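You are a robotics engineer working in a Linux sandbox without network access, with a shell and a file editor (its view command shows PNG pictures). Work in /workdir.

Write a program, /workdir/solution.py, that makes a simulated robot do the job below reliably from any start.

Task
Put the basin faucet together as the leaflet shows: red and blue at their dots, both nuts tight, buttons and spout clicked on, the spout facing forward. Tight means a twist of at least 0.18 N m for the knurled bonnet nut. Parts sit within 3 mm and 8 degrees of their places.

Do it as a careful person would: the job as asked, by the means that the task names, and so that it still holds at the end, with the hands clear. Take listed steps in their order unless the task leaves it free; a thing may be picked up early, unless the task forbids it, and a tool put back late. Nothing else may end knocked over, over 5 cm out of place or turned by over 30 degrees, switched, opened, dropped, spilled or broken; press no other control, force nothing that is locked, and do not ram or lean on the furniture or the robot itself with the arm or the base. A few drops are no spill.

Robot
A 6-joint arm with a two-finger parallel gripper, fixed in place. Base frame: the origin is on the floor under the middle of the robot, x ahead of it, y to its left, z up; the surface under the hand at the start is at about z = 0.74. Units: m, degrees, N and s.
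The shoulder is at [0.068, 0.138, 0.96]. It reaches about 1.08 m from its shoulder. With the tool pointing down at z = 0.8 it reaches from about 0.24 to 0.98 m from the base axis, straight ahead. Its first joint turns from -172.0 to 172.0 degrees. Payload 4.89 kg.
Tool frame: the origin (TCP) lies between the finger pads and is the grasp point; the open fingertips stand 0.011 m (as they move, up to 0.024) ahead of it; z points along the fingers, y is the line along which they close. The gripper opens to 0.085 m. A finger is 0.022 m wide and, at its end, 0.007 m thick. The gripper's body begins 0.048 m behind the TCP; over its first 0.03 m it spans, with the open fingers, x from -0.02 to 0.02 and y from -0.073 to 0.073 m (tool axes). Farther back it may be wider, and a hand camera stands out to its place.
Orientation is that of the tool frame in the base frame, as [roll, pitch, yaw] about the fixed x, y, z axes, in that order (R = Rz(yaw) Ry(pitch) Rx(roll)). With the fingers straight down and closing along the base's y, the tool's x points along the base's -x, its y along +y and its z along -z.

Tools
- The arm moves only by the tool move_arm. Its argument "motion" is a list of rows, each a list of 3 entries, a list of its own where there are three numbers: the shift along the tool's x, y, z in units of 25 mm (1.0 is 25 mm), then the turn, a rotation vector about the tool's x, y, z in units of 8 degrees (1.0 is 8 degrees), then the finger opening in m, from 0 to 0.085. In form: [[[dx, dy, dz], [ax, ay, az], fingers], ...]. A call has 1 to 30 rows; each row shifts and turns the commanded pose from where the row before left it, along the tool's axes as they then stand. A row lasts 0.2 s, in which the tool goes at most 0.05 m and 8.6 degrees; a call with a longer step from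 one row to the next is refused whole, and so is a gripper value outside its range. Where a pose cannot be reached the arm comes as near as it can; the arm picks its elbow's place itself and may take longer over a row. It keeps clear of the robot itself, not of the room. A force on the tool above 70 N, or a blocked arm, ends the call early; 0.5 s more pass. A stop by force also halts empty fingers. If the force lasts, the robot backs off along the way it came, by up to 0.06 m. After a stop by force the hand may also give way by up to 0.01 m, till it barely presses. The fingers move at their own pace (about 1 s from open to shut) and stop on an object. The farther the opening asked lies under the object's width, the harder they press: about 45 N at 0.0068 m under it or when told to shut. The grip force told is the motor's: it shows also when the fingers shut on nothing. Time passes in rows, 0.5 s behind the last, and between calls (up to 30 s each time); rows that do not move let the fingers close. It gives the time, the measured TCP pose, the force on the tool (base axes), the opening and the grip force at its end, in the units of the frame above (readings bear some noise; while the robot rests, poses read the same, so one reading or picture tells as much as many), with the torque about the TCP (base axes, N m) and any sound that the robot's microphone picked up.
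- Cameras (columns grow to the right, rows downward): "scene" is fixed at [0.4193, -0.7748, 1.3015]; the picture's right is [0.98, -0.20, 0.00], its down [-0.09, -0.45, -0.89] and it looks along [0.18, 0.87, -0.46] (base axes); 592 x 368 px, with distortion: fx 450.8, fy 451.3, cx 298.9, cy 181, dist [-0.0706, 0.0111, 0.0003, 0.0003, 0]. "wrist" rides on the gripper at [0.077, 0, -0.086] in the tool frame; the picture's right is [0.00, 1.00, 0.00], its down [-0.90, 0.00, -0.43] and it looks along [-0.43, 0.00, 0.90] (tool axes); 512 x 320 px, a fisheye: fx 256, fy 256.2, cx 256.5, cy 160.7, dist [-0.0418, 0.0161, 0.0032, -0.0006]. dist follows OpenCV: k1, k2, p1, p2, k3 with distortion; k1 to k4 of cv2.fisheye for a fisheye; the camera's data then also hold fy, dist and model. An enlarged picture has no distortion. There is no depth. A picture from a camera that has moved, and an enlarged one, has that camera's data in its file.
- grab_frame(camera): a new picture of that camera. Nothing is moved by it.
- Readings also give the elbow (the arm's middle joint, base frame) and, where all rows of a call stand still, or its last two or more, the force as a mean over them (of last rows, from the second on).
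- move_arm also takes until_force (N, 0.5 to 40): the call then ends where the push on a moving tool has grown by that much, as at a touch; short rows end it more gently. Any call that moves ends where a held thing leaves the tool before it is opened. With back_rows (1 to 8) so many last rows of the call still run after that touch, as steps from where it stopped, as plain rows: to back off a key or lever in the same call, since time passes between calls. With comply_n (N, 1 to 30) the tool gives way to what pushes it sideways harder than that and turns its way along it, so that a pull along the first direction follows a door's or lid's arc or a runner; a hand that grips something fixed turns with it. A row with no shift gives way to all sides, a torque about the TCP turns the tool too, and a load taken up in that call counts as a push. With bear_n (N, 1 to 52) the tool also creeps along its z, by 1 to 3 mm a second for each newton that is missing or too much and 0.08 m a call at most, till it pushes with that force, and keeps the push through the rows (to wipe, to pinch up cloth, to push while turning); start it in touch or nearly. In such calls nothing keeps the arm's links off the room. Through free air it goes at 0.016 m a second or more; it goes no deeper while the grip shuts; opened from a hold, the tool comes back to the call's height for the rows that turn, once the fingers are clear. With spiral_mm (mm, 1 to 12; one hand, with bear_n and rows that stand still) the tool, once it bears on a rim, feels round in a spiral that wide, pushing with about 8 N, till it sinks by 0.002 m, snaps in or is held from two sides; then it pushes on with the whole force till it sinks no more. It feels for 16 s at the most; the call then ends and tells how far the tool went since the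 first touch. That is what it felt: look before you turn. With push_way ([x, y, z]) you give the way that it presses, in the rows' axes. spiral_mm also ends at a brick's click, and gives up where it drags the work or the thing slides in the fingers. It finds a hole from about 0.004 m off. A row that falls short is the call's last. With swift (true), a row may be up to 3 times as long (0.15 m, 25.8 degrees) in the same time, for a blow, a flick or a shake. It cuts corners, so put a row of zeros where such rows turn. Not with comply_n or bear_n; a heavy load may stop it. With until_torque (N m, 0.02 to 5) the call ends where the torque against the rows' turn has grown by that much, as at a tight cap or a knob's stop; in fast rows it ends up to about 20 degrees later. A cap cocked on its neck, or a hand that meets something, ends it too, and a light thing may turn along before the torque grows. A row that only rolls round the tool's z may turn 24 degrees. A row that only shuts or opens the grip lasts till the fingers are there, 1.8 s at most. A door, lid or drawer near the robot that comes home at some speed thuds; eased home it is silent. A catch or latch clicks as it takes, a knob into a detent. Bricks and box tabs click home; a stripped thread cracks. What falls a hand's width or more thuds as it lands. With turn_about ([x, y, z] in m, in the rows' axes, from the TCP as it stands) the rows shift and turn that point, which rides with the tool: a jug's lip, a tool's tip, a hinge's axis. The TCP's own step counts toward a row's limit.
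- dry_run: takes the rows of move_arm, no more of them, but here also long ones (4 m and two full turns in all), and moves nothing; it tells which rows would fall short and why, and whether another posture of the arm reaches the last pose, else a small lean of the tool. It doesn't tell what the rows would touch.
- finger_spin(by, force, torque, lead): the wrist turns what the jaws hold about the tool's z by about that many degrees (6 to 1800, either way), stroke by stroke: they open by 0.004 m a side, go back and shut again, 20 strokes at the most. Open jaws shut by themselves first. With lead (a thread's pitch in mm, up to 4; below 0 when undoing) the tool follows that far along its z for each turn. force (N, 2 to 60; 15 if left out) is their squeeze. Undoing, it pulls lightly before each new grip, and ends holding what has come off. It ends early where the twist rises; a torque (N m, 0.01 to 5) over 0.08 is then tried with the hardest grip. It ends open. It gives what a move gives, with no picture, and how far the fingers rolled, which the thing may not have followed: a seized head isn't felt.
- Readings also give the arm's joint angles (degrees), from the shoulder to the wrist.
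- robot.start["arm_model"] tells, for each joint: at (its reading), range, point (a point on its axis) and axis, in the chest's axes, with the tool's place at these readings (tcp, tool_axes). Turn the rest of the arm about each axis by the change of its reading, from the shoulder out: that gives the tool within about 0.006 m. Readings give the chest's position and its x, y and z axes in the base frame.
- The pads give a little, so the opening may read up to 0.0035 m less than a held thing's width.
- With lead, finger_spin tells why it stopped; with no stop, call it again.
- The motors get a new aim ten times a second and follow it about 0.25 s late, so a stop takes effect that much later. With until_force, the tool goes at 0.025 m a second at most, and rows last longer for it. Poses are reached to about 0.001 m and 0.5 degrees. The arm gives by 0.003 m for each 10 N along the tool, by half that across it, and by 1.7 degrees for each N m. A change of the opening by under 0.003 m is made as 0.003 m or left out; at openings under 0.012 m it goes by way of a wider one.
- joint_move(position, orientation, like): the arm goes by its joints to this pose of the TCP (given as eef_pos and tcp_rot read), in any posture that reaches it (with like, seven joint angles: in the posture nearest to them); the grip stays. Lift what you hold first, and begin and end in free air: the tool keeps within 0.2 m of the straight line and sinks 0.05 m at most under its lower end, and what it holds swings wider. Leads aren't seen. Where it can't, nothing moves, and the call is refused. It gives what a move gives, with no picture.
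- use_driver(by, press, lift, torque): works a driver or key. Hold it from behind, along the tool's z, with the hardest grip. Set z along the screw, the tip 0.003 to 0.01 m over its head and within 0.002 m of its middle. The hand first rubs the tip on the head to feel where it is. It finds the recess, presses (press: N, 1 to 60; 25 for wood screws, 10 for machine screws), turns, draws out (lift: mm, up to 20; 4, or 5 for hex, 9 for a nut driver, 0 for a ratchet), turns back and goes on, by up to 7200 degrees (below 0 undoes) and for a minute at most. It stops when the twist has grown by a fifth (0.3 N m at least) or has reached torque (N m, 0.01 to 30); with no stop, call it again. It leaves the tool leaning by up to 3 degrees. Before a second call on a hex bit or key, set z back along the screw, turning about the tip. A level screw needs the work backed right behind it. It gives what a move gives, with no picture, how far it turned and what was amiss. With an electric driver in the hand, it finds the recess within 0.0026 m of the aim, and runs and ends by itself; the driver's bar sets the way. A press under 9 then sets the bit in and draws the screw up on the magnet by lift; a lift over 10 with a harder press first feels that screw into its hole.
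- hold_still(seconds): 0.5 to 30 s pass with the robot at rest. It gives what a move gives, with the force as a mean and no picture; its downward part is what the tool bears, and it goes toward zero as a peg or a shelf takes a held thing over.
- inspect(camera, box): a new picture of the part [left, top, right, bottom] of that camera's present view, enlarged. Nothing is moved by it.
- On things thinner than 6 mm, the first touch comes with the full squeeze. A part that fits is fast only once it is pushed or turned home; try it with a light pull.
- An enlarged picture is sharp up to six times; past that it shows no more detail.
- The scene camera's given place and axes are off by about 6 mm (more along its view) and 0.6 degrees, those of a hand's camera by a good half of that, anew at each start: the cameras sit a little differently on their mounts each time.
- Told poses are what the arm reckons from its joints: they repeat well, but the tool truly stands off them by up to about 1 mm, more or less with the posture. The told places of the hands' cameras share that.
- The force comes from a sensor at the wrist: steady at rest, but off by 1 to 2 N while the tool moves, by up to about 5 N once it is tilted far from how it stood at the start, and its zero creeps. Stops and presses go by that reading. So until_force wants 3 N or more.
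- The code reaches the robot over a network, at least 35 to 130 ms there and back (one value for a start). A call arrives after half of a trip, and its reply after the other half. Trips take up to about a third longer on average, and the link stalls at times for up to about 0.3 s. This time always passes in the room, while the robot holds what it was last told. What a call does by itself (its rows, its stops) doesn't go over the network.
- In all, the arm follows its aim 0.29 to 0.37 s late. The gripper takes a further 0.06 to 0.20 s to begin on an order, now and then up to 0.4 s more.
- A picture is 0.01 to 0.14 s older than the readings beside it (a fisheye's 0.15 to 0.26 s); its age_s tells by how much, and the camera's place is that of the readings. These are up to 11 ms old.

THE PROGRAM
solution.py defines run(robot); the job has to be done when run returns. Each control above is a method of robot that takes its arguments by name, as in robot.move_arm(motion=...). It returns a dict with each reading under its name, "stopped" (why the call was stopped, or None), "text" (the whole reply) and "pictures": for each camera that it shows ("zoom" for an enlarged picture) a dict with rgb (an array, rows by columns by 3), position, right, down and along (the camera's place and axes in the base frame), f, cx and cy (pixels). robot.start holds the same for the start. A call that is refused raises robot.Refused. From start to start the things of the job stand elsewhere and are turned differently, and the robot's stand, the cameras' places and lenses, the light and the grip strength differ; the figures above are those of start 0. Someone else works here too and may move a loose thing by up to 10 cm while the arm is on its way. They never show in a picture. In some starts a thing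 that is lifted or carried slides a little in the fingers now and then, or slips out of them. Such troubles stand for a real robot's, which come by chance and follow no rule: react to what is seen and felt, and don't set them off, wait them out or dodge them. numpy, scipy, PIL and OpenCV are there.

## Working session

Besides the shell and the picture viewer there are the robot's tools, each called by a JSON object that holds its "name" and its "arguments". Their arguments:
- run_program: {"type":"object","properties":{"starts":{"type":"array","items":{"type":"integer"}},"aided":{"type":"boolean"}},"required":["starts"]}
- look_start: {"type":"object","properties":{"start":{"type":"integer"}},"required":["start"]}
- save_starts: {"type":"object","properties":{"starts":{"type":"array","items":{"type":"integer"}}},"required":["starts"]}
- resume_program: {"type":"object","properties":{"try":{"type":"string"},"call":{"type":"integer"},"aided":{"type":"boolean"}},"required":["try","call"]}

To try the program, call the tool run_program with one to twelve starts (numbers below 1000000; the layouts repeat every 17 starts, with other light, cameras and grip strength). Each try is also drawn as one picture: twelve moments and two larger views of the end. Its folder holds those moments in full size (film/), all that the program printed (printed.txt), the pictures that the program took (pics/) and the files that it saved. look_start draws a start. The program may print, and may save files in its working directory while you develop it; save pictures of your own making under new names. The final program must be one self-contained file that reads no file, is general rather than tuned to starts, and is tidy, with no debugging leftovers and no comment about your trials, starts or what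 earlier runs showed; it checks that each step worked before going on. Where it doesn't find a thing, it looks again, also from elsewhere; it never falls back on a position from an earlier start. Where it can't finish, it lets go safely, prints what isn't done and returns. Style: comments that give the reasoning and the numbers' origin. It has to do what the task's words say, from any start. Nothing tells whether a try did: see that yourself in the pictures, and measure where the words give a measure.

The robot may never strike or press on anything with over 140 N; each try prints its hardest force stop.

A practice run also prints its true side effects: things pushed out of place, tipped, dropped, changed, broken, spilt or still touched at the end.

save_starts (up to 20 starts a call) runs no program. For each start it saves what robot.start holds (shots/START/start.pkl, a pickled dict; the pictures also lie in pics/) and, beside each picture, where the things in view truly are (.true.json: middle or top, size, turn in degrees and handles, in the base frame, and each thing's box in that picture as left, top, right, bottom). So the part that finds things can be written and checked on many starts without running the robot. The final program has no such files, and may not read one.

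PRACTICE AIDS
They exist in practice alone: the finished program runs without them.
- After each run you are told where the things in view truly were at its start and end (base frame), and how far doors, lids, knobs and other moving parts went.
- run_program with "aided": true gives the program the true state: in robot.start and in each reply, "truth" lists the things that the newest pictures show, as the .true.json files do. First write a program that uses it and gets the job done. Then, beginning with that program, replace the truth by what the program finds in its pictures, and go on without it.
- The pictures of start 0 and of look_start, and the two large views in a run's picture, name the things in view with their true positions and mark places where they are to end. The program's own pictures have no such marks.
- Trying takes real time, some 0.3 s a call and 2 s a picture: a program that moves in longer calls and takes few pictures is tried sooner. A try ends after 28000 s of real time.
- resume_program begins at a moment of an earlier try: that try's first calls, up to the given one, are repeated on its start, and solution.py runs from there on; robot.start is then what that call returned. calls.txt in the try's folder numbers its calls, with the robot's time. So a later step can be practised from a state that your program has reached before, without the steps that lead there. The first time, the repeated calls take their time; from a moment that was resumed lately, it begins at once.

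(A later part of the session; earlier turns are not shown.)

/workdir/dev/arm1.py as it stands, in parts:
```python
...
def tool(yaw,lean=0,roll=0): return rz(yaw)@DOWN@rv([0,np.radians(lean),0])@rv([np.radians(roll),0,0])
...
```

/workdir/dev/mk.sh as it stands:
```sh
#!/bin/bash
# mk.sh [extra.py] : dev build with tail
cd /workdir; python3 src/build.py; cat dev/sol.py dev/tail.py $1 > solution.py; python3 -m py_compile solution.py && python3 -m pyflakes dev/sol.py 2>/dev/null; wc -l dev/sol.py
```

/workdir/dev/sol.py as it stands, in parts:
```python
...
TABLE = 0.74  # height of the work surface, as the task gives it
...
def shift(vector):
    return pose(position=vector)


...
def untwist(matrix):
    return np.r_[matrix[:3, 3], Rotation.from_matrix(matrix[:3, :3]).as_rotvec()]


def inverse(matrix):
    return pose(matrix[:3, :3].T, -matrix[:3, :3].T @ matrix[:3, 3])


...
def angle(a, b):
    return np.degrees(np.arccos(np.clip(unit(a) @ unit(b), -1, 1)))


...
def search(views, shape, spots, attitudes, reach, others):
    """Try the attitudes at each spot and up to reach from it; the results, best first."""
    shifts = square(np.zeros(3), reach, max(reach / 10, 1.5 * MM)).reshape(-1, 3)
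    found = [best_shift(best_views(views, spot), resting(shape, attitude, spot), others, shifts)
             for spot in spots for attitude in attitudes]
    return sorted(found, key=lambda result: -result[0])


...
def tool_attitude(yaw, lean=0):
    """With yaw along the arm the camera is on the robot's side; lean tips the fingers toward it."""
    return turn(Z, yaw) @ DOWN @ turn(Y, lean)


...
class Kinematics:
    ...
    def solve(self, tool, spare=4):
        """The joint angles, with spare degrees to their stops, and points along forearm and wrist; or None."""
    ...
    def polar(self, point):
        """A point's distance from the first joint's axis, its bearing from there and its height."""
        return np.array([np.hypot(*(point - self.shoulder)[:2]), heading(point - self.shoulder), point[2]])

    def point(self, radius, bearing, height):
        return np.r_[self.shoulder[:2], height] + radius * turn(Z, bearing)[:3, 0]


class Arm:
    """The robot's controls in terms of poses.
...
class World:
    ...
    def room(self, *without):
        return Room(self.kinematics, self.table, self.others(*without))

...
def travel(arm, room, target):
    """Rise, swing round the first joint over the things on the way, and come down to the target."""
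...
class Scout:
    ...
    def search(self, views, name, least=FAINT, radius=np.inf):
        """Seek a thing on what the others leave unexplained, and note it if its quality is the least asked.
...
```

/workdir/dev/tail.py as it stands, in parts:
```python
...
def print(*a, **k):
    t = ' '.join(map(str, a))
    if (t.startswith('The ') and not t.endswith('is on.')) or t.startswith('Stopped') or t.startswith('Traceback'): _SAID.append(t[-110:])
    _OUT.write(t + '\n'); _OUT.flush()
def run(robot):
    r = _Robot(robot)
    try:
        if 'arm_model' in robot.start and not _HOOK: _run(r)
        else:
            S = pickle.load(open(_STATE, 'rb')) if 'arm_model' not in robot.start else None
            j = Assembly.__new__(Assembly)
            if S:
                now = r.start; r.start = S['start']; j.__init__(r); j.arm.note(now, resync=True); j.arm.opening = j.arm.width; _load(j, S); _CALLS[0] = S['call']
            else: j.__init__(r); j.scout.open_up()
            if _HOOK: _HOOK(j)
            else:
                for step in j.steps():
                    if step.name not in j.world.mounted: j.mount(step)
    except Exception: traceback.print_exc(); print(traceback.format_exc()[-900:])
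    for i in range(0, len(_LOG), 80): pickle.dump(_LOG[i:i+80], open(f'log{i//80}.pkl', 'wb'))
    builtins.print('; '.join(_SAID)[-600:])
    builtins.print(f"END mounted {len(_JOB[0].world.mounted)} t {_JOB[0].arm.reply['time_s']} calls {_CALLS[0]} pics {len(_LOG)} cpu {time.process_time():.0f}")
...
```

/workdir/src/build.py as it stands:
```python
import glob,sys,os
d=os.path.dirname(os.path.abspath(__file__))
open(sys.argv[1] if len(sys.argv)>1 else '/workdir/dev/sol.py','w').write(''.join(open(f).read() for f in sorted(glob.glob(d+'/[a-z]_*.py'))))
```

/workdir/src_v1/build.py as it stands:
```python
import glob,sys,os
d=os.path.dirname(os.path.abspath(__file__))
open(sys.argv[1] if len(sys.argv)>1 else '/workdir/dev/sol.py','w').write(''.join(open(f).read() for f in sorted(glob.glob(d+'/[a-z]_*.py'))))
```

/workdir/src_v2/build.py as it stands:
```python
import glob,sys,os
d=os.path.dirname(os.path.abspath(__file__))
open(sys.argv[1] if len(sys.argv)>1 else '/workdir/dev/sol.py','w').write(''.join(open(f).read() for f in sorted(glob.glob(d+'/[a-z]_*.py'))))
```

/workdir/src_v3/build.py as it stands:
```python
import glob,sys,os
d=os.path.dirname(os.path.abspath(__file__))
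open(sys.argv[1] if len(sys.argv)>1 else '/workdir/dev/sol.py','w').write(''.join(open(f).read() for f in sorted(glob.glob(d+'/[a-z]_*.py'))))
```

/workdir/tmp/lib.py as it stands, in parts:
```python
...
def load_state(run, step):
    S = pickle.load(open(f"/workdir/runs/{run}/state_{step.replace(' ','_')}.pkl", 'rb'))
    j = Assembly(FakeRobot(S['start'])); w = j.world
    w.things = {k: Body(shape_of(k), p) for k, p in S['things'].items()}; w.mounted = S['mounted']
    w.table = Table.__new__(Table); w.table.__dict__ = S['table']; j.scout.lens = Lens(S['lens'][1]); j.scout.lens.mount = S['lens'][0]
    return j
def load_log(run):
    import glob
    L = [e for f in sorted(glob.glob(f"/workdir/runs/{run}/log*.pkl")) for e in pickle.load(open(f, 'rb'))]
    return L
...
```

```bash
cd /workdir; for s in 195 197; do dev/tr 033_start$s "cold button" "seal"| head -8 ; done; dev/tr 033_start196 "lift rod" | grep -v "fit refit\|plan:.* -> $" | sed -n 8,60p;  dev/tr 033_start197 "lift rod" | grep -v "fit refit\|plan:.* -> $" | sed -n 8,52p
```

```text
==== cold button #553
 fit refit (0.854,<button [635.29 682.9 5.4 ] up1.00 yaw0 err[ 0.3 -1.1 -0.6]>)
1094.4 #559 p156 confirm:cold button -> True <button [635.29 682.9 5.4 ] up1.00 yaw0 err[ 0.3 -1.1 -0.6]>
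1094.4 #559 p156 plan:cold button -> Plan(0.05 w0.036 work [ 0. 0. 26.12] z[ 0. 0. -1.]) 
 fit close_on (0.904,<button [635.16 683.41 5.4 ] up1.00 yaw0 err[ 0.2 -0.6 -0.6]>)
1102.8 #563 p157 feel:7 -> False tip 10.4 F[-0.4 0. -0.9] w0.0363 g0.1 
prep failed cold button the fingers met something on their way
1107.8 #566 p157 feel:12 -> False tip 60.2 F[-1. 0.5 -1.1] w0.0363 g0.1 
==== cold button #465
 fit refit (0.878,<button [448.79 552.32 5.4 ] up1.00 yaw0 err[-1.2 0.3 -0.6]>)
 882.1 #471 p143 confirm:cold button -> True <button [448.79 552.32 5.4 ] up1.00 yaw0 err[-1.2 0.3 -0.6]>
 882.1 #471 p143 plan:cold button -> Plan(0.00 w0.036 work [ 0. 0. 26.12] z[ 0. 0. -1.]) 
 fit close_on (0.894,<button [449.04 552.32 5.4 ] up1.00 yaw0 err[-1. 0.3 -0.6]>)
 889.7 #475 p144 feel:7 -> False tip 8.3 F[-0.1 -0.5 0.3] w0.0364 g0.0 
prep failed cold button the fingers met something on their way
 894.7 #478 p144 feel:12 -> False tip 57.7 F[-0.2 -0.8 -0.3] w0.0364 g0.0 
1431.4 #732 p208 feel:12 -> False tip 116.8 F[ 1.1 -0.7 -1. ] w0.0324 g0.0 
1453.5 #747 p213 search:lift rod,0.6,0.2 -> 0.754 <rod [-336. 573.16 4.59] up0.06 yaw62 err[-0. 1.2 -0.4]>
1485.0 #765 p219 confirm:lift rod -> True <rod [-336.01 573.04 4.75] up0.06 yaw62 err[-0. 1. -0.3]>
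truth [(None, [0.014, 0.014, 0.082], {'yaw': -118.0, 'tilt': 86, 'foot_top_z': [0.733, 0.758]})]
1485.0 #765 p219 plan:lift rod -> Plan(2.73 w0.032 other [-13.61 13.61 84.26] z[ 0.5 -0.5 -0.71]) 
==== lift rod #765 cpu 294
1505.1 #784 p225 confirm:lift rod -> True <rod [-335.93 572.28 4.52] up0.08 yaw61 err[ 0.1 0.3 -0.5]>
1505.1 #784 p225 plan:lift rod -> Plan(2.60 w0.032 other [-13.61 13.61 81.26] z[ 0.5 -0.5 -0.71]) 
 fit close_on (0,<rod [-335.93 572.28 4.52] up0.08 yaw61 err[ 0.1 0.3 -0.5]>)
The lift rod: it is no longer where it was seen.
1516.3 #791 p226 feel:12 -> False tip 119.9 F[ 0.6 -0.3 1.3] w0.0316 g0.1 
1545.2 #809 p232 confirm:lift rod -> True <rod [-336.09 572.86 4.51] up0.08 yaw61 err[-0.1 0.9 -0.5]>
1545.2 #809 p232 plan:lift rod -> Plan(3.46 w0.032 other [-12.5 12.5 83.68] z[ 0.43 -0.43 -0.79]) 
 fit close_on (0.829,<rod [-336.02 573.4 4.51] up0.08 yaw61 err[-0. 1.4 -0.5]>)
1557.5 #813 p233 feel:7 -> False tip 1.9 F[ 0.7 -1.6 -1.6] w0.0316 g0.0 
The lift rod: the fingers met something on their way.
1562.5 #816 p233 feel:12 -> False tip 35.8 F[ 0.2 -0.7 -1.8] w0.0316 g0.1 
1587.8 #834 p239 confirm:lift rod -> True <rod [-335.89 574.13 4.22] up0.08 yaw62 err[ 0.1 1.1 -0.8]>
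1587.8 #834 p239 plan:lift rod -> Plan(3.74 w0.032 other [-15.12 15.12 78.92] z[ 0.61 -0.61 -0.5 ]) 
 fit close_on (0.759,<rod [-335.94 573.9 4.22] up0.08 yaw62 err[ 0.1 0.9 -0.8]>)
1599.4 #838 p240 feel:7 -> False tip 6.1 F[ 1.2 -0.4 -0.8] w0.032 g0.1 
The lift rod: the fingers met something on their way.
1604.5 #841 p240 feel:12 -> False tip 48.6 F[ 0.6 -0.3 -1.2] w0.032 g0.1 
1631.4 #859 p246 confirm:lift rod -> True <rod [-336.02 574.03 4.26] up0.08 yaw62 err[-0. 1. -0.7]>
1631.4 #859 p246 plan:lift rod -> Plan(4.74 w0.032 other [-15.12 15.12 78.92] z[ 0.61 -0.61 -0.5 ]) 
 fit close_on (0.788,<rod [-336.24 573.87 4.26] up0.08 yaw62 err[-0.2 0.9 -0.7]>)
1643.0 #863 p247 feel:7 -> False tip 6.7 F[ 1. -0.6 -0.8] w0.0316 g0.0 
The lift rod: the fingers met something on their way.
1648.1 #866 p247 feel:12 -> False tip 50.0 F[ 0.7 -0.6 -1.6] w0.032 g0.0 
1675.0 #884 p253 confirm:lift rod -> True <rod [-336.04 574.07 4.33] up0.08 yaw62 err[-0. 1.1 -0.7]>
1675.0 #884 p253 plan:lift rod -> Plan(4.99 w0.032 other [-12.5 12.5 86.68] z[ 0.43 -0.43 -0.79]) 
 fit close_on (0.826,<rod [-336.35 574.23 4.33] up0.08 yaw62 err[-0.3 1.2 -0.7]>)
1686.8 #888 p254 feel:7 -> True tip 8.1 F[-0.4 -2.2 2.5] w0.0316 g0.1 
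The lift rod: the fingers met something on their way.
1691.9 #891 p254 feel:12 -> False tip 37.5 F[ 0.3 -1.1 -1.8] w0.0316 g0.0 
1719.8 #909 p260 confirm:lift rod -> True <rod [-336.15 574.09 4.49] up0.08 yaw62 err[-0.1 1.1 -0.5]>
1719.8 #909 p260 plan:lift rod -> Plan(5.98 w0.032 other [-12.5 12.5 86.68] z[ 0.43 -0.43 -0.79]) 
 fit close_on (0.836,<rod [-336.25 574.15 4.49] up0.08 yaw62 err[-0.2 1.1 -0.5]>)
1731.5 #913 p261 feel:7 -> True tip 10.7 F[ 0.4 -1.3 -1.5] w0.032 g0.0 
The lift rod: the fingers met something on their way.
1736.8 #916 p261 feel:12 -> False tip 38.9 F[ 0.6 -1.3 -2.3] w0.032 g0.1 
setback lift rod the lift rod could not be put on
1741.9 #919 p261 feel:12 -> False tip 67.6 F[ 0.3 -1. -2.1] w0.032 g0.0 
1773.5 #938 p267 confirm:lift rod -> True <rod [-336.09 574.24 4.22] up0.08 yaw62 err[-0.1 1.2 -0.8]>
truth [(None, [0.014, 0.014, 0.082], {'yaw': -115.0, 'tilt': 86, 'foot_top_z': [0.733, 0.757]})]
1773.5 #938 p267 plan:lift rod -> Plan(6.43 w0.032 other [-15.12 15.12 78.92] z[ 0.61 -0.61 -0.5 ]) 
==== lift rod #938 cpu 316
1801.8 #956 p273 confirm:lift rod -> True <rod [-335.97 574.39 4.71] up0.06 yaw63 err[ 0. 1.4 -0.3]>
1801.8 #956 p273 plan:lift rod -> Plan(6.45 w0.032 other [-15.12 15.12 78.92] z[ 0.61 -0.61 -0.5 ]) 
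 fit close_on (0.761,<rod [-336.25 573.96 4.71] up0.06 yaw63 err[-0.2 1. -0.3]>)
1813.7 #960 p274 feel:7 -> False tip 6.7 F[ 0.9 -0.3 -0.7] w0.0316 g0.0 
1815.8 #961 p274 close_on:lift rod -> [54.93 0. 58.45] axis[-49.62 0. -28.65] <rod [-336.27 575.25 5.72] up0.03 yaw64 err[-0.3 2.3 0.7]>
1819.3 #962 p274 feel:14 -> False held@[-645.04 -9.63 53.34] F[ 0.8 -0.4 -1.4] w0.014 g27.0 
1239.3 #671 p203 feel:12 -> False tip 132.7 F[ 0.3 -0.1 0.7] w0.0324 g0.2 
1264.0 #686 p208 search:lift rod,0.6,0.2 -> 0.701 <rod [-251.06 538.07 4.26] up0.06 yaw5 err[-258.1 -234.9 -48.7]>
1298.3 #704 p214 confirm:lift rod -> True <rod [-250.82 537.7 4.41] up0.07 yaw4 err[-257.8 -235.3 -48.6]>
truth []
1298.3 #704 p214 plan:lift rod -> Plan(2.67 w0.032 other [-14.49 14.49 81.66] z[ 0.56 -0.56 -0.61]) 
==== lift rod #704 cpu 292
1327.0 #722 p220 confirm:lift rod -> True <rod [-251.2 537.51 3.98] up0.08 yaw4 err[-258.2 -235.5 -49. ]>
1327.0 #722 p220 plan:lift rod -> Plan(2.73 w0.032 other [-14.49 14.49 81.66] z[ 0.56 -0.56 -0.61]) 
 fit close_on (0.779,<rod [-250.86 538.24 3.98] up0.08 yaw4 err[-257.9 -234.8 -49. ]>)
1337.8 #726 p221 feel:7 -> False tip 4.5 F[ 0.2 -0.9 1.1] w0.032 g0.1 
1339.2 #727 p221 close_on:lift rod -> [51.74 0. 65.89] axis[-45.46 0. -34.88] <rod [-250.24 537.28 3.37] up0.09 yaw3 err[-257.2 -235.7 -49.6]>
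1342.7 #728 p221 feel:14 -> False held@[-480.74 51.85 49.22] F[ 0.1 -0.6 0.5] w0.014 g31.2 
 fit check_held (0.45,<rod [218.08 657.02 103.95] up1.00 yaw-108 err[ 211.1 -116. 50.9]>)
 fit check_held (0.701,<rod [213.27 654.36 95.9 ] up0.98 yaw-107 err[ 206.3 -118.6 42.9]>)
1350.5 #731 p222 check_held: -> [50.79 -0.11 80.34] axis[-38.35 0.2 -42.58] <rod [213.27 654.36 95.9 ] up0.98 yaw-107 err[ 206.3 -118.6 42.9]>
1356.9 #733 p222 feel:4,0.002 -> False held@[-0.09 28.7 25.51] F[-0.1 1.9 1.3] w0.014 g31.7 
The lift rod: it finds nothing to rest on.
1361.0 #735 p222 feel:14 -> False held@[-1.05 28.49 75.91] F[0.4 2.2 1. ] w0.014 g31.2 
1374.5 #738 p222 feel:4,0.002 -> False held@[-480.29 57.32 -11.77] F[0.2 0.2 3.8] w0.0136 g31.4 
1379.0 #740 p222 feel:12 -> False tip 44.9 F[ 0. -0.8 0.9] w0.0316 g0.0 
1404.1 #758 p228 confirm:lift rod -> True <rod [-251.22 539.9 5.82] up0.04 yaw6 err[-258.2 -233.1 -47.2]>
1404.1 #758 p228 plan:lift rod -> Plan(2.72 w0.032 other [-14.49 14.49 78.66] z[ 0.56 -0.56 -0.61]) 
 fit close_on (0.672,<rod [-250.72 535.95 5.82] up0.04 yaw6 err[-257.7 -237.1 -47.2]>)
1413.5 #762 p229 feel:7 -> False tip 4.5 F[ 0. -1.1 1.4] w0.0324 g0.1 
1415.6 #763 p229 close_on:lift rod -> [-50.28 -0. 64.45] axis[ 45.46 0. -34.88] <rod [-251.44 539.94 5.94] up0.03 yaw6 err[-258.4 -233.1 -47.1]>
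1419.0 #764 p229 feel:14 -> False held@[-480.79 53.83 54.23] F[-0.1 -0.7 0.1] w0.0136 g46.2 
 fit check_held (0.607,<rod [219.75 648.57 106.61] up1.00 yaw-108 err[ 212.7 -124.4 53.6]>)
 fit check_held (0.703,<rod [219.45 648.63 107.7 ] up1.00 yaw-108 err[ 212.4 -124.4 54.7]>)
1426.9 #767 p230 check_held: -> [-50.62 -0.45 64.25] axis[ 45.52 0. -34.8 ] <rod [219.75 648.57 106.61] up1.00 yaw-108 err[ 212.7 -124.4 53.6]>
1431.0 #769 p230 feel:4,0.002 -> True held@[ 0.6 26.81 51.46] F[-0.2 2.2 1.8] w0.0136 g45.9 
1448.2 #770 p230 bear:10 -> held@[-2.34 28.49 49.27] F[ 0.6 1.1 10.4] w0.0136 g46.5 
1450.2 #772 p230 feel:4,0.002 -> True held@[-2.41 29.15 49.13] F[-0.7 2. 1.7] w0.0136 g45.8 
1467.6 #773 p230 bear:10 -> held@[-2.76 31.51 46.52] F[-1.3 2.3 8.3] w0.0136 g45.3 
1469.6 #775 p230 feel:4,0.002 -> True held@[-1.53 32.74 46.49] F[-0.4 2.2 1.8] w0.0136 g45.6 
1474.5 #776 p230 bear:12 -> held@[-2.03 32.26 46.41] F[-0.5 2.6 10.3] w0.0136 g45.6 
1476.5 #778 p230 feel:4,0.002 -> True held@[-2.02 32.84 46.39] F[-0.5 2.4 1.9] w0.0136 g46.2 
 !! move_arm None stopped in row 10: the held thing left the tool
The lift rod: it slipped out of the fingers.
1492.7 #782 p230 feel:12 -> False tip 127.8 F[-0.7 1.8 1.5] w0.032 g0.1 
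 fit inspect (0.434,<rod [219.41 648.75 85.8 ] up1.00 yaw-79 err[ 212.4 -124.3 32.8]>)
 fit inspect (0.502,<rod [214.89 625.04 91.76] up0.82 yaw-74 err[ 207.9 -148. 38.8]>)
1507.4 #791 p233 inspect:lift rod -> True [ 0.65 0.21 26.39 13.42 32.15 -0.03]
1507.4 #791 p233 plan:lift rod -> Plan(1.14 w0.032 other [-4.81 1.29 87.07] z[ 0.25 -0.07 -0.97]) 
 fit close_on (0.0956,<rod [214.19 624.32 91.76] up0.82 yaw-74 err[ 207.2 -148.7 38.8]>)
The lift rod: it is no longer where it was seen.
```

```bash
cd /workdir; sed -n '559,567p' runs/033_start195/calls.txt | cut -c1-400; sed -n '472,478p' runs/033_start197/calls.txt | cut -c1-400; grep -h "feel:7" runs/026*/trace.txt runs/033*/trace.txt | awk '{print $6,$8,$(NF-1)}' | grep "w0.036\|w0.035" | tr '\n' ';'; grep -h -A1 "feel:7" runs/026*/trace.txt runs/033*/trace.txt | grep -v '^--' | grep feel:7 | sed 's/.*tip \([0-9.]*\).* w\([0-9.]\{5\}\).*/\2 \1/' | sort -n | awk '{a[$1]=a[$1]" "$2} END{for(k in a) print k,a[k]}' | sort
```

```text
559 1094.5 s inspect
560 1098.1 s move_arm
561 1099.2 s hold_still
562 1099.2 s inspect
563 1102.8 s move_arm
564 1103.7 s move_arm
565 1104.6 s move_arm
566 1107.8 s move_arm
567 1110.9 s move_arm
472 884.9 s move_arm
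473 886.0 s hold_still
474 886.1 s inspect
475 889.7 s move_arm
476 890.5 s move_arm
477 891.4 s move_arm
478 894.7 s move_arm
False 4.0 w0.0364;False 3.6 w0.0356;False 4.2 w0.0356;False 4.2 w0.036;False 3.9 w0.0365;False 2.9 w0.0364;False 4.0 w0.0364;False 3.7 w0.0364;False 3.2 w0.0364;False 4.0 w0.0364;False 3.6 w0.0357;False 10.4 w0.0363;False 3.2 w0.0364;False 3.2 w0.036;False 8.3 w0.0364;0.026  39.3 39.3 39.6 40.0 40.1 40.1 40.2
0.027  38.7 39.3 39.7 40.0 40.7
0.031  1.9 4.4 5.5 6.7 6.7 77.1 77.6 8.1 9.5 96.9
0.032  10.7 3.9 4.5 4.5 6.1 76.8 77.0 77.3
0.035  3.6 3.6 4.2
0.036  10.4 2.9 3.2 3.2 3.2 3.7 3.9 4.0 4.0 4.0 4.2 8.3
0.037  4.9 5.0
0.038  6.1 7.9 8.6
0.040  22.9 25.6 83.3
0.041  11.2 24.2 25.2 25.4 25.5 3.5 4.7 4.7 63.9 69.5 71.3
0.049  3.1 3.2 3.6 4.0 4.3 4.4 4.5
0.053  5.2 5.9
0.054  5.0 5.0 5.6 5.8 52.7 6.0 6.1 6.2 6.3 6.3 6.4 6.6 6.6 6.6 7.9
0.061  6.0
0.062  10.3 17.4 24.6 24.7 25.0 25.2 25.7 25.8 25.8 26.0 26.1 26.3 26.4 26.8 26.9 27.2 7.9 9.2
0.074  6.6 7.0 7.1 7.2 7.2 9.0
0.075  5.9 6.0 6.6 7.0 7.1 7.1 7.3 9.4
```

```bash
cd /workdir; cat > tmp/t.py <<'E'
exec(open('/workdir/tmp/lib.py').read())
j=load_state('033_start197','cold handle'); k=j.arm.kinematics
L=load_log('033_start197')
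for i in range(114,146):
    e=L[i]; print(i,e['t'],e['ctx'],k.polar(e['tool'][:3,3])*[1e3,1,1e3]-[0,0,740], round(angle(e['tool'][:3,2],-Z),1), (s:=k.solve(e['tool'],0)) and s[0])
E
python3 tmp/t.py; grep -n "====" runs/033_start197/trace.txt
```

```text
114 730.1 ['confirm:cold handle'] [427.52 101.66 193.7 ] 29.8 [ 99.55   4.33 121.49 119.77 119.24 -78.12]
115 734.9 ['confirm:hot button'] [596.79  98.71 189.7 ] 30.0 [ 97.33  24.66  95.65 115.19 119.6  -80.58]
116 739.5 ['confirm:hot button'] [509.44  86.16 160.5 ] 19.9 [ 61.46   6.76 125.6  138.29  70.97 -71.78]
117 743.7 ['close_on:hot button'] [589.81  94.37  75.7 ] 0.1 [ 81.2   27.75 107.51 135.37  89.91 -83.1 ]
118 768.6 [] [572.95 125.56 174.4 ] 20.0 [119.35  23.46  95.57 108.86 107.31 120.82]
119 772.9 [] [449.03 124.8  175.5 ] 18.6 [114.46  -0.2  132.46 145.96 102.73  44.49]
120 777.3 [] [561.3  111.87 201.7 ] 31.1 [95.05 28.7  81.15 79.4  83.24  9.51]
121 782.6 [] [451.26 105.04 174.1 ] 20.5 [ 76.08  -2.16 131.1  130.44  69.55 -84.91]
122 787.2 [] [564.95 104.36 174.5 ] 20.4 [  84.59   21.18   97.55  103.41   76.36 -139.53]
123 795.9 [] [460.38  19.23 327.8 ] 0.3 [  2.41  -5.88 106.52 100.38  90.18 -16.49]
124 799.5 [] [476.69  39.13 328.  ] 0.4 [ 22.91  -3.49 104.29 100.44  90.2  -15.39]
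125 803.0 [] [479.77  57.27 329.1 ] 0.6 [ 41.19  -2.97 103.59 100.07  90.25 -15.21]
126 806.5 [] [481.28  75.24 329.3 ] 0.4 [ 59.14  -2.87 103.51 100.25  90.11 -15.66]
127 810.0 [] [482.72  93.12 330.4 ] 0.5 [ 76.85  -2.76 103.24 100.08  89.7  -15.75]
128 813.5 [] [482.45 111.1  331.  ] 0.3 [ 94.83  -2.98 103.43 100.37  89.71 -15.87]
129 816.5 [] [481.87 123.72 331.2 ] 0.5 [107.34  -3.01 103.4  100.15  89.55 -15.96]
130 821.1 [] [722.08 123.59 330.5 ] 11.9 [111.97  24.08  74.83 110.5   87.29 -11.09]
131 825.0 [] [717.06 107.62 331.1 ] 12.2 [ 96.01  23.22  76.1  111.28  87.55 -11.43]
132 828.9 [] [718.54  90.57 331.6 ] 12.2 [ 78.96  23.42  75.74 111.1   87.49 -11.68]
133 832.8 [] [721.64  73.27 331.8 ] 12.5 [ 61.68  23.71  75.41 111.35  87.4  -11.84]
134 836.6 [] [723.81  55.77 331.  ] 12.2 [ 44.22  24.17  74.74 110.84  87.43 -11.52]
135 840.5 [] [724.    38.21 330.8 ] 12.3 [ 26.66  24.16  74.83 111.02  87.4  -11.09]
136 851.2 [] [592.21 105.12 176.  ] 19.7 [  88.02   26.14   89.21   98.04   80.44 -152.5 ]
137 856.0 [] [454.01 103.37 175.9 ] 19.9 [ 74.91  -1.38 129.42 128.18  70.1  -89.28]
138 860.7 [] [564.68 114.85 207.2 ] 29.8 [104.42  29.85  78.42  79.35  97.53 -13.17]
139 865.0 [] [446.98 123.53 179.  ] 17.2 [112.7   -0.87 131.66 143.22 101.91  33.34]
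140 869.8 [] [582.22 125.09 169.  ] 22.2 [119.21  26.46  91.54 104.54 107.87 118.11]
141 877.8 ['confirm:cold button'] [667.69  54.93 206.6 ] 26.5 [ 35.64  20.38 104.36 141.24  69.01 125.76]
142 882.1 ['confirm:cold button'] [743.5   63.75 159.  ] 23.7 [ 59.87  47.9   57.24  92.53 110.25 120.82]
143 886.0 ['close_on:cold button'] [682.84  55.14  83.3 ] 3.6 [ 45.04  37.68  88.08 124.43  93.38 119.37]
144 898.6 ['confirm:cold button'] [637.77  52.41 191.6 ] 29.8 [ 30.52  18.21 111.36 145.7   64.6  124.5 ]
145 902.9 ['confirm:cold button'] [729.39  62.9  161.  ] 19.9 [ 58.08  43.79  64.25  98.4  107.49 119.47]
20:==== hot cartridge #81
116:==== hot nut #222
132:==== cold nut #260
148:==== hot cover #298
153:==== hot handle #304
237:==== cold handle #373
242:==== hot button #379
262:==== cold button #465
276:==== seal #484
381:==== lift rod #654
398:==== lift rod #704 cpu 292
```

```bash
cd /workdir; awk '$2>780 && $2<800' runs/033_start197/calls.txt; cat > dev/x_t.py <<'E'
_STATE='/workdir/runs/033_start197/state_cold_button.pkl'
def _HOOK(j):
    arm=j.arm; k=arm.kinematics
    ca=Arm.correct_aim
    def c(self,t):
        builtins.print('off',untwist(inverse(self.aim)@self.tool)*[1e3,1e3,1e3,57,57,57], self.reply['text'][:260].replace('\n',' ')); ca(self,t)
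    Arm.correct_aim=c
    nt=Arm.note
    def n(self,r,resync=False):
        builtins.print('T',[x for x in r['text'].split('\n') if not any(x.startswith(q) for q in r)], [q for q in r if q not in arm.robot.start]); nt(self,r,resync)
    Arm.note=n
    travel(arm,j.world.room(),shift(k.point(0.48,21.2,TABLE+0.33))@tool_attitude(21.2))
    builtins.print(k.polar(arm.tool[:3,3]))
E
dev/mk.sh dev/x_t.py
```

```text
406 781.6 s move_arm
407 782.6 s hold_still
408 782.7 s inspect
409 786.1 s move_arm
410 787.2 s hold_still
411 787.2 s inspect
412 794.8 s move_arm
413 795.9 s hold_still
414 796.0 s inspect
415 798.5 s move_arm
416 799.5 s hold_still
417 799.6 s inspect
1953 dev/sol.py
```

{"name": "resume_program", "arguments": {"try": "033_start197", "call": 411}}

```text
start 197: the program crashed; ended at 787 s after 0 calls; force stops 0; side effects: fc button red on the floor; picture: runs/034_start197/film.png
truly, at the start (base frame, m): red valve cartridge middle [0.272, 0.477, 0.77], turned 15.0 degrees; chrome valve cover middle [-0.236, 0.678, 0.76], turned -47.0 degrees; cross handle middle [0.022, 0.417, 0.748], turned 27.0 degrees; blue valve cartridge middle [0.311, 0.58, 0.77], turned 58.0 degrees; chrome valve cover middle [0.613, 0.834, 0.76], turned 9.0 degrees; cross handle middle [0.312, 0.725, 0.748], turned -83.0 degrees; black spout seal middle [0.406, 0.494, 0.744], turned -82.0 degrees; drain lift rod middle [0.007, 0.773, 0.793], turned 15.0 degrees; knurled bonnet nut middle [-0.141, 0.582, 0.748], turned -18.0 degrees; red index button middle [0.014, 0.589, 0.746], turned -3.0 degrees; knurled bonnet nut middle [0.598, 0.6, 0.748], turned 82.0 degrees; blue index button middle [0.45, 0.552, 0.746], turned -12.0 degrees; faucet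 spout middle [0.099, 0.717, 0.753], turned 98.0 degrees; spout rest middle [0.088, 0.794, 0.768], turned 15.0 degrees
truly, at the end (base frame, m): red valve cartridge middle [0.261, 0.523, 0.75], turned -168.0 degrees; chrome valve cover middle [-0.236, 0.678, 0.76], turned -47.0 degrees; cross handle middle [0.022, 0.417, 0.748], turned 27.0 degrees; blue valve cartridge middle [0.311, 0.58, 0.77], turned 58.0 degrees; chrome valve cover middle [0.613, 0.834, 0.76], turned 9.0 degrees; cross handle middle [-0.156, 0.499, 0.748], turned 88.0 degrees; black spout seal middle [0.406, 0.494, 0.744], turned -82.0 degrees; drain lift rod middle [0.007, 0.773, 0.793], turned 15.0 degrees; knurled bonnet nut middle [-0.11, 0.591, 0.748], turned -119.0 degrees; knurled bonnet nut middle [0.602, 0.552, 0.748], turned 48.0 degrees; blue index button middle [0.45, 0.552, 0.746], turned -12.0 degrees; faucet spout middle [0.099, 0.717, 0.753], turned 98.0 degrees; spout rest middle [0.088, 0.794, 0.768], turned 15.0 degrees
Traceback (most recent call last):
  File "solution.py", line 2060, in run
    else: j.__init__(r); j.scout.open_up()
          ~~~~~~~~~~^^^
  File "solution.py", line 2038, in _init2
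    def _init2(self, robot): _JOB.append(self); _init(self, robot)
                                                ~~~~~^^^^^^^^^^^^^
  File "solution.py", line 1687, in __init__
    self.arm = Arm(robot)
               ~~~^^^^^^^
  File "solution.py", line 1014, in __init__
    self.fisheye = robot.start["pictures"]["wrist"]
                   ~~~~~~~~~~~~~~~~~~~~~~~^^^^^^^^^
KeyError: 'wrist'
heye = robot.start["pictures"]["wrist"]
                   ~~~~~~~~~~~~~~~~~~~~~~~^^^^^^^^^
KeyError: 'wrist'

Traceback (most recent call last):
  File "solution.py", line 2068, in run
    builtins.print(f"END mounted {len(_JOB[0].world.mounted)} t {_JOB[0].arm.reply['time_s']} calls {_CALLS[0]} pics {len(_LOG)} cpu {time.process_time():.0f}")
                                      ^^^^^^^^^^^^^
AttributeError: 'Assembly' object has no attribute 'world'. Did you mean: 'hold'?
```

```bash
cd /workdir; sed -i "s/if 'arm_model' in robot.start and not _HOOK/if not _STATE and not _HOOK/; s/if 'arm_model' not in robot.start else None/if _STATE else None/" dev/tail.py; dev/mk.sh dev/x_t.py
```

```text
1953 dev/sol.py
```

{"name": "resume_program", "arguments": {"try": "033_start197", "call": 411}}

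```text
start 197: the program ran to its end; ended at 787 s after 1 calls; force stops 0; side effects: fc button red on the floor; picture: runs/035_start197/film.png
truly, at the start (base frame, m): red valve cartridge middle [0.272, 0.477, 0.77], turned 15.0 degrees; chrome valve cover middle [-0.236, 0.678, 0.76], turned -47.0 degrees; cross handle middle [0.022, 0.417, 0.748], turned 27.0 degrees; blue valve cartridge middle [0.311, 0.58, 0.77], turned 58.0 degrees; chrome valve cover middle [0.613, 0.834, 0.76], turned 9.0 degrees; cross handle middle [0.312, 0.725, 0.748], turned -83.0 degrees; black spout seal middle [0.406, 0.494, 0.744], turned -82.0 degrees; drain lift rod middle [0.007, 0.773, 0.793], turned 15.0 degrees; knurled bonnet nut middle [-0.141, 0.582, 0.748], turned -18.0 degrees; red index button middle [0.014, 0.589, 0.746], turned -3.0 degrees; knurled bonnet nut middle [0.598, 0.6, 0.748], turned 82.0 degrees; blue index button middle [0.45, 0.552, 0.746], turned -12.0 degrees; faucet spout middle [0.099, 0.717, 0.753], turned 98.0 degrees; spout rest middle [0.088, 0.794, 0.768], turned 15.0 degrees
truly, at the end (base frame, m): red valve cartridge middle [0.261, 0.523, 0.75], turned -168.0 degrees; chrome valve cover middle [-0.236, 0.678, 0.76], turned -47.0 degrees; cross handle middle [0.022, 0.417, 0.748], turned 27.0 degrees; blue valve cartridge middle [0.311, 0.58, 0.77], turned 58.0 degrees; chrome valve cover middle [0.613, 0.834, 0.76], turned 9.0 degrees; cross handle middle [-0.156, 0.499, 0.748], turned 88.0 degrees; black spout seal middle [0.406, 0.494, 0.744], turned -82.0 degrees; drain lift rod middle [0.007, 0.773, 0.793], turned 15.0 degrees; knurled bonnet nut middle [-0.11, 0.591, 0.748], turned -119.0 degrees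; knurled bonnet nut middle [0.602, 0.552, 0.748], turned 48.0 degrees; blue index button middle [0.45, 0.552, 0.746], turned -12.0 degrees; faucet spout middle [0.099, 0.717, 0.753], turned 98.0 degrees; spout rest middle [0.088, 0.794, 0.768], turned 15.0 degrees
Traceback (most recent call last):
  File "solution.py", line 2061, in run
    if _HOOK: _HOOK(j)
              ~~~~~^^^
  File "solution.py", line 2081, in _HOOK
    travel(arm,j.world.room(),shift(k.point(0.48,21.2,TABLE+0.33))@tool_attitude(21.2))
    ~~~~~~^^^^^^^^^^^^^^^^^^^^^^^^^^^^^^^^^^^^^^^^^^^^^^^^^^^^^^^^^^^^^^^^^^^^^^^^^^^^^
  File "solution.py", line 1232, in travel
    return arm.move([*straight(arm.aim, way(0), step), way(0), *paced(way, step), way(1),
           ~~~~~~~~^^^^^^^^^^^^^^^^^^^^^^^^^^^^^^^^^^^^^^^^^^^^^^^^^^^^^^^^^^^^^^^^^^^^^^
  File "solution.py", line 1066, in move
    if stopped := self.follow(poses):
                  ~~~~~~~~~~~^^^^^^^
  File "solution.py", line 1047, in follow
    reply = self.robot.move_arm(motion=rows, **options)
  File "solution.py", line 2016, in call
    r = getattr(s.r, n)(**k); _CALLS[0] += 1
Refused: 0.0853 is not a number from 0 to 0.085

END mounted 0 t 787.2 calls 465 pics 0 cpu 0
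```

```bash
cd /workdir; sed -i "s/j.arm.opening = j.arm.width;/j.arm.opening = min(j.arm.width, 0.085);/" dev/tail.py; dev/mk.sh dev/x_t.py
```

```text
1953 dev/sol.py
```

{"name": "resume_program", "arguments": {"try": "033_start197", "call": 411}}

```text
start 197: the program ran to its end; ended at 794 s after 1 calls; force stops 0; side effects: fc button red on the floor; picture: runs/036_start197/film.png
truly, at the start (base frame, m): red valve cartridge middle [0.272, 0.477, 0.77], turned 15.0 degrees; chrome valve cover middle [-0.236, 0.678, 0.76], turned -47.0 degrees; cross handle middle [0.022, 0.417, 0.748], turned 27.0 degrees; blue valve cartridge middle [0.311, 0.58, 0.77], turned 58.0 degrees; chrome valve cover middle [0.613, 0.834, 0.76], turned 9.0 degrees; cross handle middle [0.312, 0.725, 0.748], turned -83.0 degrees; black spout seal middle [0.406, 0.494, 0.744], turned -82.0 degrees; drain lift rod middle [0.007, 0.773, 0.793], turned 15.0 degrees; knurled bonnet nut middle [-0.141, 0.582, 0.748], turned -18.0 degrees; red index button middle [0.014, 0.589, 0.746], turned -3.0 degrees; knurled bonnet nut middle [0.598, 0.6, 0.748], turned 82.0 degrees; blue index button middle [0.45, 0.552, 0.746], turned -12.0 degrees; faucet spout middle [0.099, 0.717, 0.753], turned 98.0 degrees; spout rest middle [0.088, 0.794, 0.768], turned 15.0 degrees
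truly, at the end (base frame, m): red valve cartridge middle [0.261, 0.523, 0.75], turned -168.0 degrees; chrome valve cover middle [-0.236, 0.678, 0.76], turned -47.0 degrees; cross handle middle [0.022, 0.417, 0.748], turned 27.0 degrees; blue valve cartridge middle [0.311, 0.58, 0.77], turned 58.0 degrees; chrome valve cover middle [0.613, 0.834, 0.76], turned 9.0 degrees; cross handle middle [-0.156, 0.499, 0.748], turned 88.0 degrees; black spout seal middle [0.406, 0.494, 0.744], turned -82.0 degrees; drain lift rod middle [0.007, 0.773, 0.793], turned 15.0 degrees; knurled bonnet nut middle [-0.11, 0.591, 0.748], turned -119.0 degrees; knurled bonnet nut middle [0.602, 0.552, 0.748], turned 48.0 degrees; blue index button middle [0.45, 0.552, 0.746], turned -12.0 degrees; faucet spout middle [0.099, 0.717, 0.753], turned 98.0 degrees
T [] ['mean force', "joints allow a turn about the tool's z of"]
off [-0.25  0.68 -1.    0.3   0.    0.1 ] time_s: 794.0 eef_pos: [0.5073, 0.1743, 1.071] tcp_rot: [-179.7, 0.0, -158.9] ft_force: [0.1, -0.4, 0.3] mean force: [0.01, -0.69, 0.36] wrist_torque: [0.1, 0.01, 0.0] grip_width: 0.0853 finger_force: 0.2 joint angles: [5.2, -3.3, 0.0, 103.8, 100.6, 90.3, -15.
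[ 0.48 21.28  1.07]

END mounted 0 t 794.0 calls 466 pics 0 cpu 0
```

```bash
cd /workdir; awk '$2>858 && $2<867' runs/033_start197/calls.txt; cat > dev/x_t.py <<'E'
def run(robot):
    builtins.print(robot.start['text'], robot.start['stopped'])
    builtins.print(robot.hold_still(seconds=2)['text'][:200])
E
dev/mk.sh dev/x_t.py
```

```text
457 859.7 s move_arm
458 860.7 s hold_still
459 860.8 s inspect
460 863.9 s move_arm
461 865.0 s hold_still
462 865.1 s inspect
1953 dev/sol.py
```

{"name": "resume_program", "arguments": {"try": "033_start197", "call": 460}}

```text
start 197: the program ran to its end; ended at 867 s after 1 calls; force stops 0; side effects: fc button red on the floor; picture: runs/037_start197/film.png
truly, at the start (base frame, m): red valve cartridge middle [0.272, 0.477, 0.77], turned 15.0 degrees; chrome valve cover middle [-0.236, 0.678, 0.76], turned -47.0 degrees; cross handle middle [0.022, 0.417, 0.748], turned 27.0 degrees; blue valve cartridge middle [0.311, 0.58, 0.77], turned 58.0 degrees; chrome valve cover middle [0.613, 0.834, 0.76], turned 9.0 degrees; cross handle middle [0.312, 0.725, 0.748], turned -83.0 degrees; black spout seal middle [0.406, 0.494, 0.744], turned -82.0 degrees; drain lift rod middle [0.007, 0.773, 0.793], turned 15.0 degrees; knurled bonnet nut middle [-0.141, 0.582, 0.748], turned -18.0 degrees; red index button middle [0.014, 0.589, 0.746], turned -3.0 degrees; knurled bonnet nut middle [0.598, 0.6, 0.748], turned 82.0 degrees; blue index button middle [0.45, 0.552, 0.746], turned -12.0 degrees; faucet spout middle [0.099, 0.717, 0.753], turned 98.0 degrees; spout rest middle [0.088, 0.794, 0.768], turned 15.0 degrees
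truly, at the end (base frame, m): red valve cartridge middle [0.261, 0.523, 0.75], turned -168.0 degrees; chrome valve cover middle [-0.236, 0.678, 0.76], turned -47.0 degrees; cross handle middle [0.022, 0.417, 0.748], turned 27.0 degrees; blue valve cartridge middle [0.311, 0.58, 0.77], turned 58.0 degrees; chrome valve cover middle [0.613, 0.834, 0.76], turned 9.0 degrees; cross handle middle [-0.156, 0.499, 0.748], turned 88.0 degrees; black spout seal middle [0.406, 0.494, 0.744], turned -82.0 degrees; drain lift rod middle [0.007, 0.773, 0.793], turned 15.0 degrees; knurled bonnet nut middle [-0.11, 0.591, 0.748], turned -119.0 degrees; knurled bonnet nut middle [0.602, 0.552, 0.748], turned 48.0 degrees; blue index button middle [0.45, 0.552, 0.746], turned -12.0 degrees; faucet spout middle [0.099, 0.717, 0.753], turned 98.0 degrees
time_s: 863.9
eef_pos: [-0.187, 0.3723, 0.9186]
tcp_rot: [-177.0, 16.8, -101.5]
ft_force: [-0.1, -0.4, 0.3]
wrist_torque: [0.04, -0.02, 0.01]
grip_width: 0.0853
finger_force: 0.1
joint angles: [112.7, -0.8, 0.0, 131.6, 143.2, 101.9, 33.4]
elbow: [0.0557, -0.0081, 1.385]
out of reach, approached as far as the arm can: row 11 (row 11: the arm would meet the robot's body; short by 0.011 m and 5.0 degrees)
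joints allow a turn about the tool's z of: [140.0, -200.0]
chest position: [-0.0002, 0.0, 0.9599]
chest axes: [[1.0, 0.0, 0.0], [0.0, 1.0, 0.0], [0.0, 0.0, 1.0]] None
time_s: 866.5
eef_pos: [-0.1869, 0.3724, 0.9187]
tcp_rot: [-177.0, 16.9, -101.5]
ft_force: [0.1, -0.6, 0.2]
mean force: [-0.05, -0.64, 0.27]
wrist_torque: [0.08, 0.01, 0.02]
grip_width: 0.0853
finger_
```

```bash
cd /workdir; cat > dev/x_t.py <<'E'
import re
def run(robot):
    arm=Arm(robot); k=arm.kinematics; k.ranges[1,0]=-90; k.ranges[2,1]=179
    for b in range(-30,166,15):
        out=[]
        for z in (0.02,0.1,0.2,0.33):
            rs=np.arange(0.62,0.30,-0.015)
            P=[arm.tool, shift(k.point(0.62,b/2,TABLE+0.3))@tool_attitude(b/2)]+[shift(k.point(r,b,TABLE+z))@tool_attitude(b) for r in rs]
            mv=[untwist(inverse(a)@c) for a,c in zip(P,P[1:])]
            r=robot.dry_run(motion=[[(m[:3]/0.025).tolist(),(np.degrees(m[3:])/8).tolist(),0.085] for m in mv])
            m=re.search(r'rows? (\d+)',r['text'])
            if b==90 and z==0.2: builtins.print(r['text'][:300])
            if m:
                a=k.solve(P[int(m.group(1))],0)[0]; out.append(f"r{rs[int(m.group(1))-2]:.2f} p{a[0]:.0f} l{a[1]:.0f} b{a[2]:.0f}")
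            else: out.append('-')
        builtins.print(b,*out,sep=' | ')
E
dev/mk.sh dev/x_t.py
```

```text
1953 dev/sol.py
```

{"name": "run_program", "arguments": {"starts": [197], "aided": true}}

```text
start 197: the program ran to its end; ended at 4 s after 56 calls; force stops 0; side effects: none; picture: runs/038_start197/film.png
truly, at the start (base frame, m): red valve cartridge middle [0.272, 0.477, 0.77], turned 15.0 degrees; chrome valve cover middle [-0.236, 0.678, 0.76], turned -47.0 degrees; cross handle middle [0.022, 0.417, 0.748], turned 27.0 degrees; blue valve cartridge middle [0.311, 0.58, 0.77], turned 58.0 degrees; chrome valve cover middle [0.613, 0.834, 0.76], turned 9.0 degrees; cross handle middle [0.312, 0.725, 0.748], turned -83.0 degrees; black spout seal middle [0.406, 0.494, 0.744], turned -82.0 degrees; drain lift rod middle [0.007, 0.773, 0.793], turned 15.0 degrees; knurled bonnet nut middle [-0.141, 0.582, 0.748], turned -18.0 degrees; red index button middle [0.014, 0.589, 0.746], turned -3.0 degrees; knurled bonnet nut middle [0.598, 0.6, 0.748], turned 82.0 degrees; blue index button middle [0.45, 0.552, 0.746], turned -12.0 degrees; faucet spout middle [0.099, 0.717, 0.753], turned 98.0 degrees; spout rest middle [0.088, 0.794, 0.768], turned 15.0 degrees
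truly, at the end (base frame, m): red valve cartridge middle [0.272, 0.477, 0.77], turned 15.0 degrees; chrome valve cover middle [-0.236, 0.678, 0.76], turned -47.0 degrees; cross handle middle [0.022, 0.417, 0.748], turned 27.0 degrees; blue valve cartridge middle [0.311, 0.58, 0.77], turned 58.0 degrees; chrome valve cover middle [0.613, 0.834, 0.76], turned 9.0 degrees; cross handle middle [0.312, 0.725, 0.748], turned -83.0 degrees; black spout seal middle [0.406, 0.494, 0.744], turned -82.0 degrees; drain lift rod middle [0.007, 0.773, 0.793], turned 15.0 degrees; knurled bonnet nut middle [-0.141, 0.582, 0.748], turned -18.0 degrees; red index button middle [0.014, 0.589, 0.746], turned -3.0 degrees; knurled bonnet nut middle [0.598, 0.6, 0.748], turned 82.0 degrees; blue index button middle [0.45, 0.552, 0.746], turned -12.0 degrees; faucet spout middle [0.099, 0.717, 0.753], turned 98.0 degrees; spout rest middle [0.088, 0.794, 0.768], turned 15.0 degrees
-30 | - | - | - | -
-15 | - | - | - | -
0 | - | - | - | -
15 | - | - | - | -
30 | - | - | - | -
45 | - | - | - | -
60 | - | - | r0.32 p35 l-22 b138 | r0.36 p38 l-21 b117
75 | - | - | r0.33 p51 l-20 b137 | r0.38 p54 l-18 b116
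would fall short: row 21, 22, 23 (row 21: the arm would meet the robot's body; short by 0.016 m and 0.0 degrees; no clear posture reaches the last pose from here; it does with the tool turned by [-15.0, 0.0, 0.0] degrees about the base axes)
90 | - | - | r0.33 p66 l-20 b137 | r0.38 p69 l-18 b116
105 | - | - | r0.36 p83 l-14 b133 | r0.42 p87 l-11 b111
120 | - | r0.32 p95 l-9 b148 | r0.41 p101 l-7 b127 | r0.45 p103 l-7 b107
135 | - | r0.36 p113 l-1 b142 | r0.45 p118 l-0 b121 | r0.51 p120 l2 b99
150 | r0.62 p138 l36 b103 | r0.62 p138 l29 b101 | r0.62 p138 l21 b95 | r0.62 p138 l16 b82
165 | r0.62 p153 l36 b103 | r0.62 p153 l29 b101 | r0.62 p153 l21 b95 | r0.62 p153 l16 b82
```

```bash
cd /workdir; for r in 015_start41 021_start7 022_start12 022_start7 023_start21 023_start35; do echo == $r; grep -B2 "left the tool" runs/$r/printed.txt | cut -c1-130 | head -12; done
```

```text
== 015_start41
down 0.058 z 0.0816 F [-0.7, 0.2, 1.4] w 0.024 1.5  
[('black spout ', [0.626, 0.394, 0.803], [0.031, 0.031, 0.008], 133.0, 2)]
down 0.055 z 0.0792 F [-0.2, 0.2, 1.3] w 0.0252 4.6 stopped in row 1: the held thing left the tool; the commanded pose is  
--
[('black spout ', [0.626, 0.394, 0.803], [0.031, 0.031, 0.008], 133.0, 7)]
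down 0.048 z 0.0722 F [-2.0, -0.5, 3.8] w 0.0245 3.4  
down 0.044 z 0.07 F [-0.5, -0.3, 1.0] w 0.0245 1.2 stopped in row 1: the held thing left the tool; the commanded pose is  
== 021_start7
 219.4 #110 p30  feel:7 -> False tip 39.9 F[ 0.5 -0.2  0.3] w0.0276  
 221.4 #111 p30 close_on:cold cartridge ->  [-0.55  0.   63.5 ] axis[  0.    0.  -57.3] <cartridge [412.72 583.53  30.  ] up1.00 y
            !! move_arm None stopped in row 12: the held thing left the tool; the commanded pose is now the measured one
--
1235.5 #586 p120 feel:5 -> True tip 63.1 F[ 0.2 -0.1  0.8] w0.0216 stopped in row 6: the force on the tool changed by as much as w
1238.8 #587 p120 bear:20 -> False tip 41.8 F[-4.8 -1.9 18. ] w0.0216  
            !! move_arm None stopped in row 1: the held thing left the tool; the commanded pose is now the measured one
== 022_start12
            fit close_on (0.855,<seal [644.29 389.42   4.  ] up1.00 yaw0 err[-0.7  1.4 -0. ]>)
1282.6 #520 p125  feel:7 -> False tip 3.9 F[-0.8  0.2  0.2] w0.0493 g0.1  
            !! move_arm None stopped in row 1: the held thing left the tool; the commanded pose is now the measured one
--
1453.5 #601 p141 bear:26 ->  tip 42.9 F[-5.  -4.3 26.2] w0.0224 g4.1  
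1456.3 #602 p141 bear:26 ->  tip 42.9 F[-4.1 -2.9 26.2] w0.0221 g2.9  
            !! move_arm None stopped in row 1: the held thing left the tool; the commanded pose is now the measured one
--
1549.3 #647 p151 bear:26 ->  tip 42.9 F[-5.8 -4.7 26.9] w0.0221 g5.4  
1550.3 #648 p151 unload: ->  tip 43.0 F[-0.2  1.6  6.6] w0.0207 g0.9  
            !! move_arm None stopped in row 3: the held thing left the tool; the commanded pose is now the measured one
== 022_start7
 265.3 #137 p40  feel:7 -> False tip 40.1 F[ 0.   0.6 -0.2] w0.0276 g0.0  
 267.6 #138 p40 close_on:cold cartridge ->  [-0.37  0.   63.7 ] axis[  0.    0.  -57.3] <cartridge [412.02 583.59  30.  ] up1.00 y
            !! move_arm None stopped in row 7: the held thing left the tool; the commanded pose is now the measured one
--
 967.6 #376 p88  unload: ->  held@[-99.92   0.28  78.15] F[ 0.1 -0.2  0.7] w0.0568 g38.8  
 970.9 #377 p88  feel:14 -> False held@[-100.32    0.16  128.35] F[ 0.4 -0.3  0.2] w0.0568 g38.5  
            !! move_arm None stopped in row 15: the held thing left the tool; the commanded pose is now the measured one
--
            fit close_on (0.809,<seal [879.57 326.08   4.  ] up1.00 yaw0 err[-1.4 -0.9 -0. ]>)
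1350.3 #574 p134  feel:7 -> False tip 3.3 F[ 0.7 -0.2  0. ] w0.0492 g0.0  
            !! move_arm None stopped in row 1: the held thing left the tool; the commanded pose is now the measured one
== 023_start21
 565.5 #288 p74   feel:7 -> False tip 4.2 F[-0.5 -0.3 -0.1] w0.0543 g0.1  
 566.8 #289 p74  close_on:hot nut ->  [-0.26  0.   24.3 ] axis[  0.    0.  -57.3] <nut [722.72 326.8    7.7 ] up1.00 yaw-0 err[-0.
            !! move_arm None stopped in row 13: the held thing left the tool; the commanded pose is now the measured one
--
 843.6 #435 p106   feel:7 -> False tip 4.4 F[-0.6 -0.2 -0.1] w0.0543 g0.1  
 845.1 #436 p106  close_on:hot nut ->  [ 0.27  0.   24.5 ] axis[  0.    0.  -57.3] <nut [726.8  319.14   7.7 ] up1.00 yaw0 err[-0.
            !! move_arm None stopped in row 9: the held thing left the tool; the commanded pose is now the measured one
== 023_start35
 903.1 #343 p86  feel:7 -> False tip 6.9 F[1.1 1.4 0.8] w0.0748 g0.0  
 905.3 #344 p86 close_on:cold handle ->  [ 0.09  0.   21.9 ] axis[  0.    0.  -57.3] <handle [812.66 457.91   7.7 ] up1.00 yaw50 e
            !! move_arm None stopped in row 13: the held thing left the tool; the commanded pose is now the measured one
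--
1239.6 #505 p120 bear:26 ->  tip 35.1 F[-2.1 -1.  26.4] w0.0191 g4.8  
1240.5 #506 p120 unload: ->  tip 35.1 F[ 0.4  1.  11.3] w0.018 g1.3  
            !! move_arm None stopped in row 4: the held thing left the tool; the commanded pose is now the measured one
--
            fit close_on (0.772,<seal [528.05 543.74   4.  ] up1.00 yaw-0 err[ 0.  -0.3 -0. ]>)
1319.0 #548 p133  feel:7 -> False tip 3.7 F[ 0.5  2.6 -0.3] w0.0493 g0.0  
            !! move_arm None stopped in row 1: the held thing left the tool; the commanded pose is now the measured one
--
```

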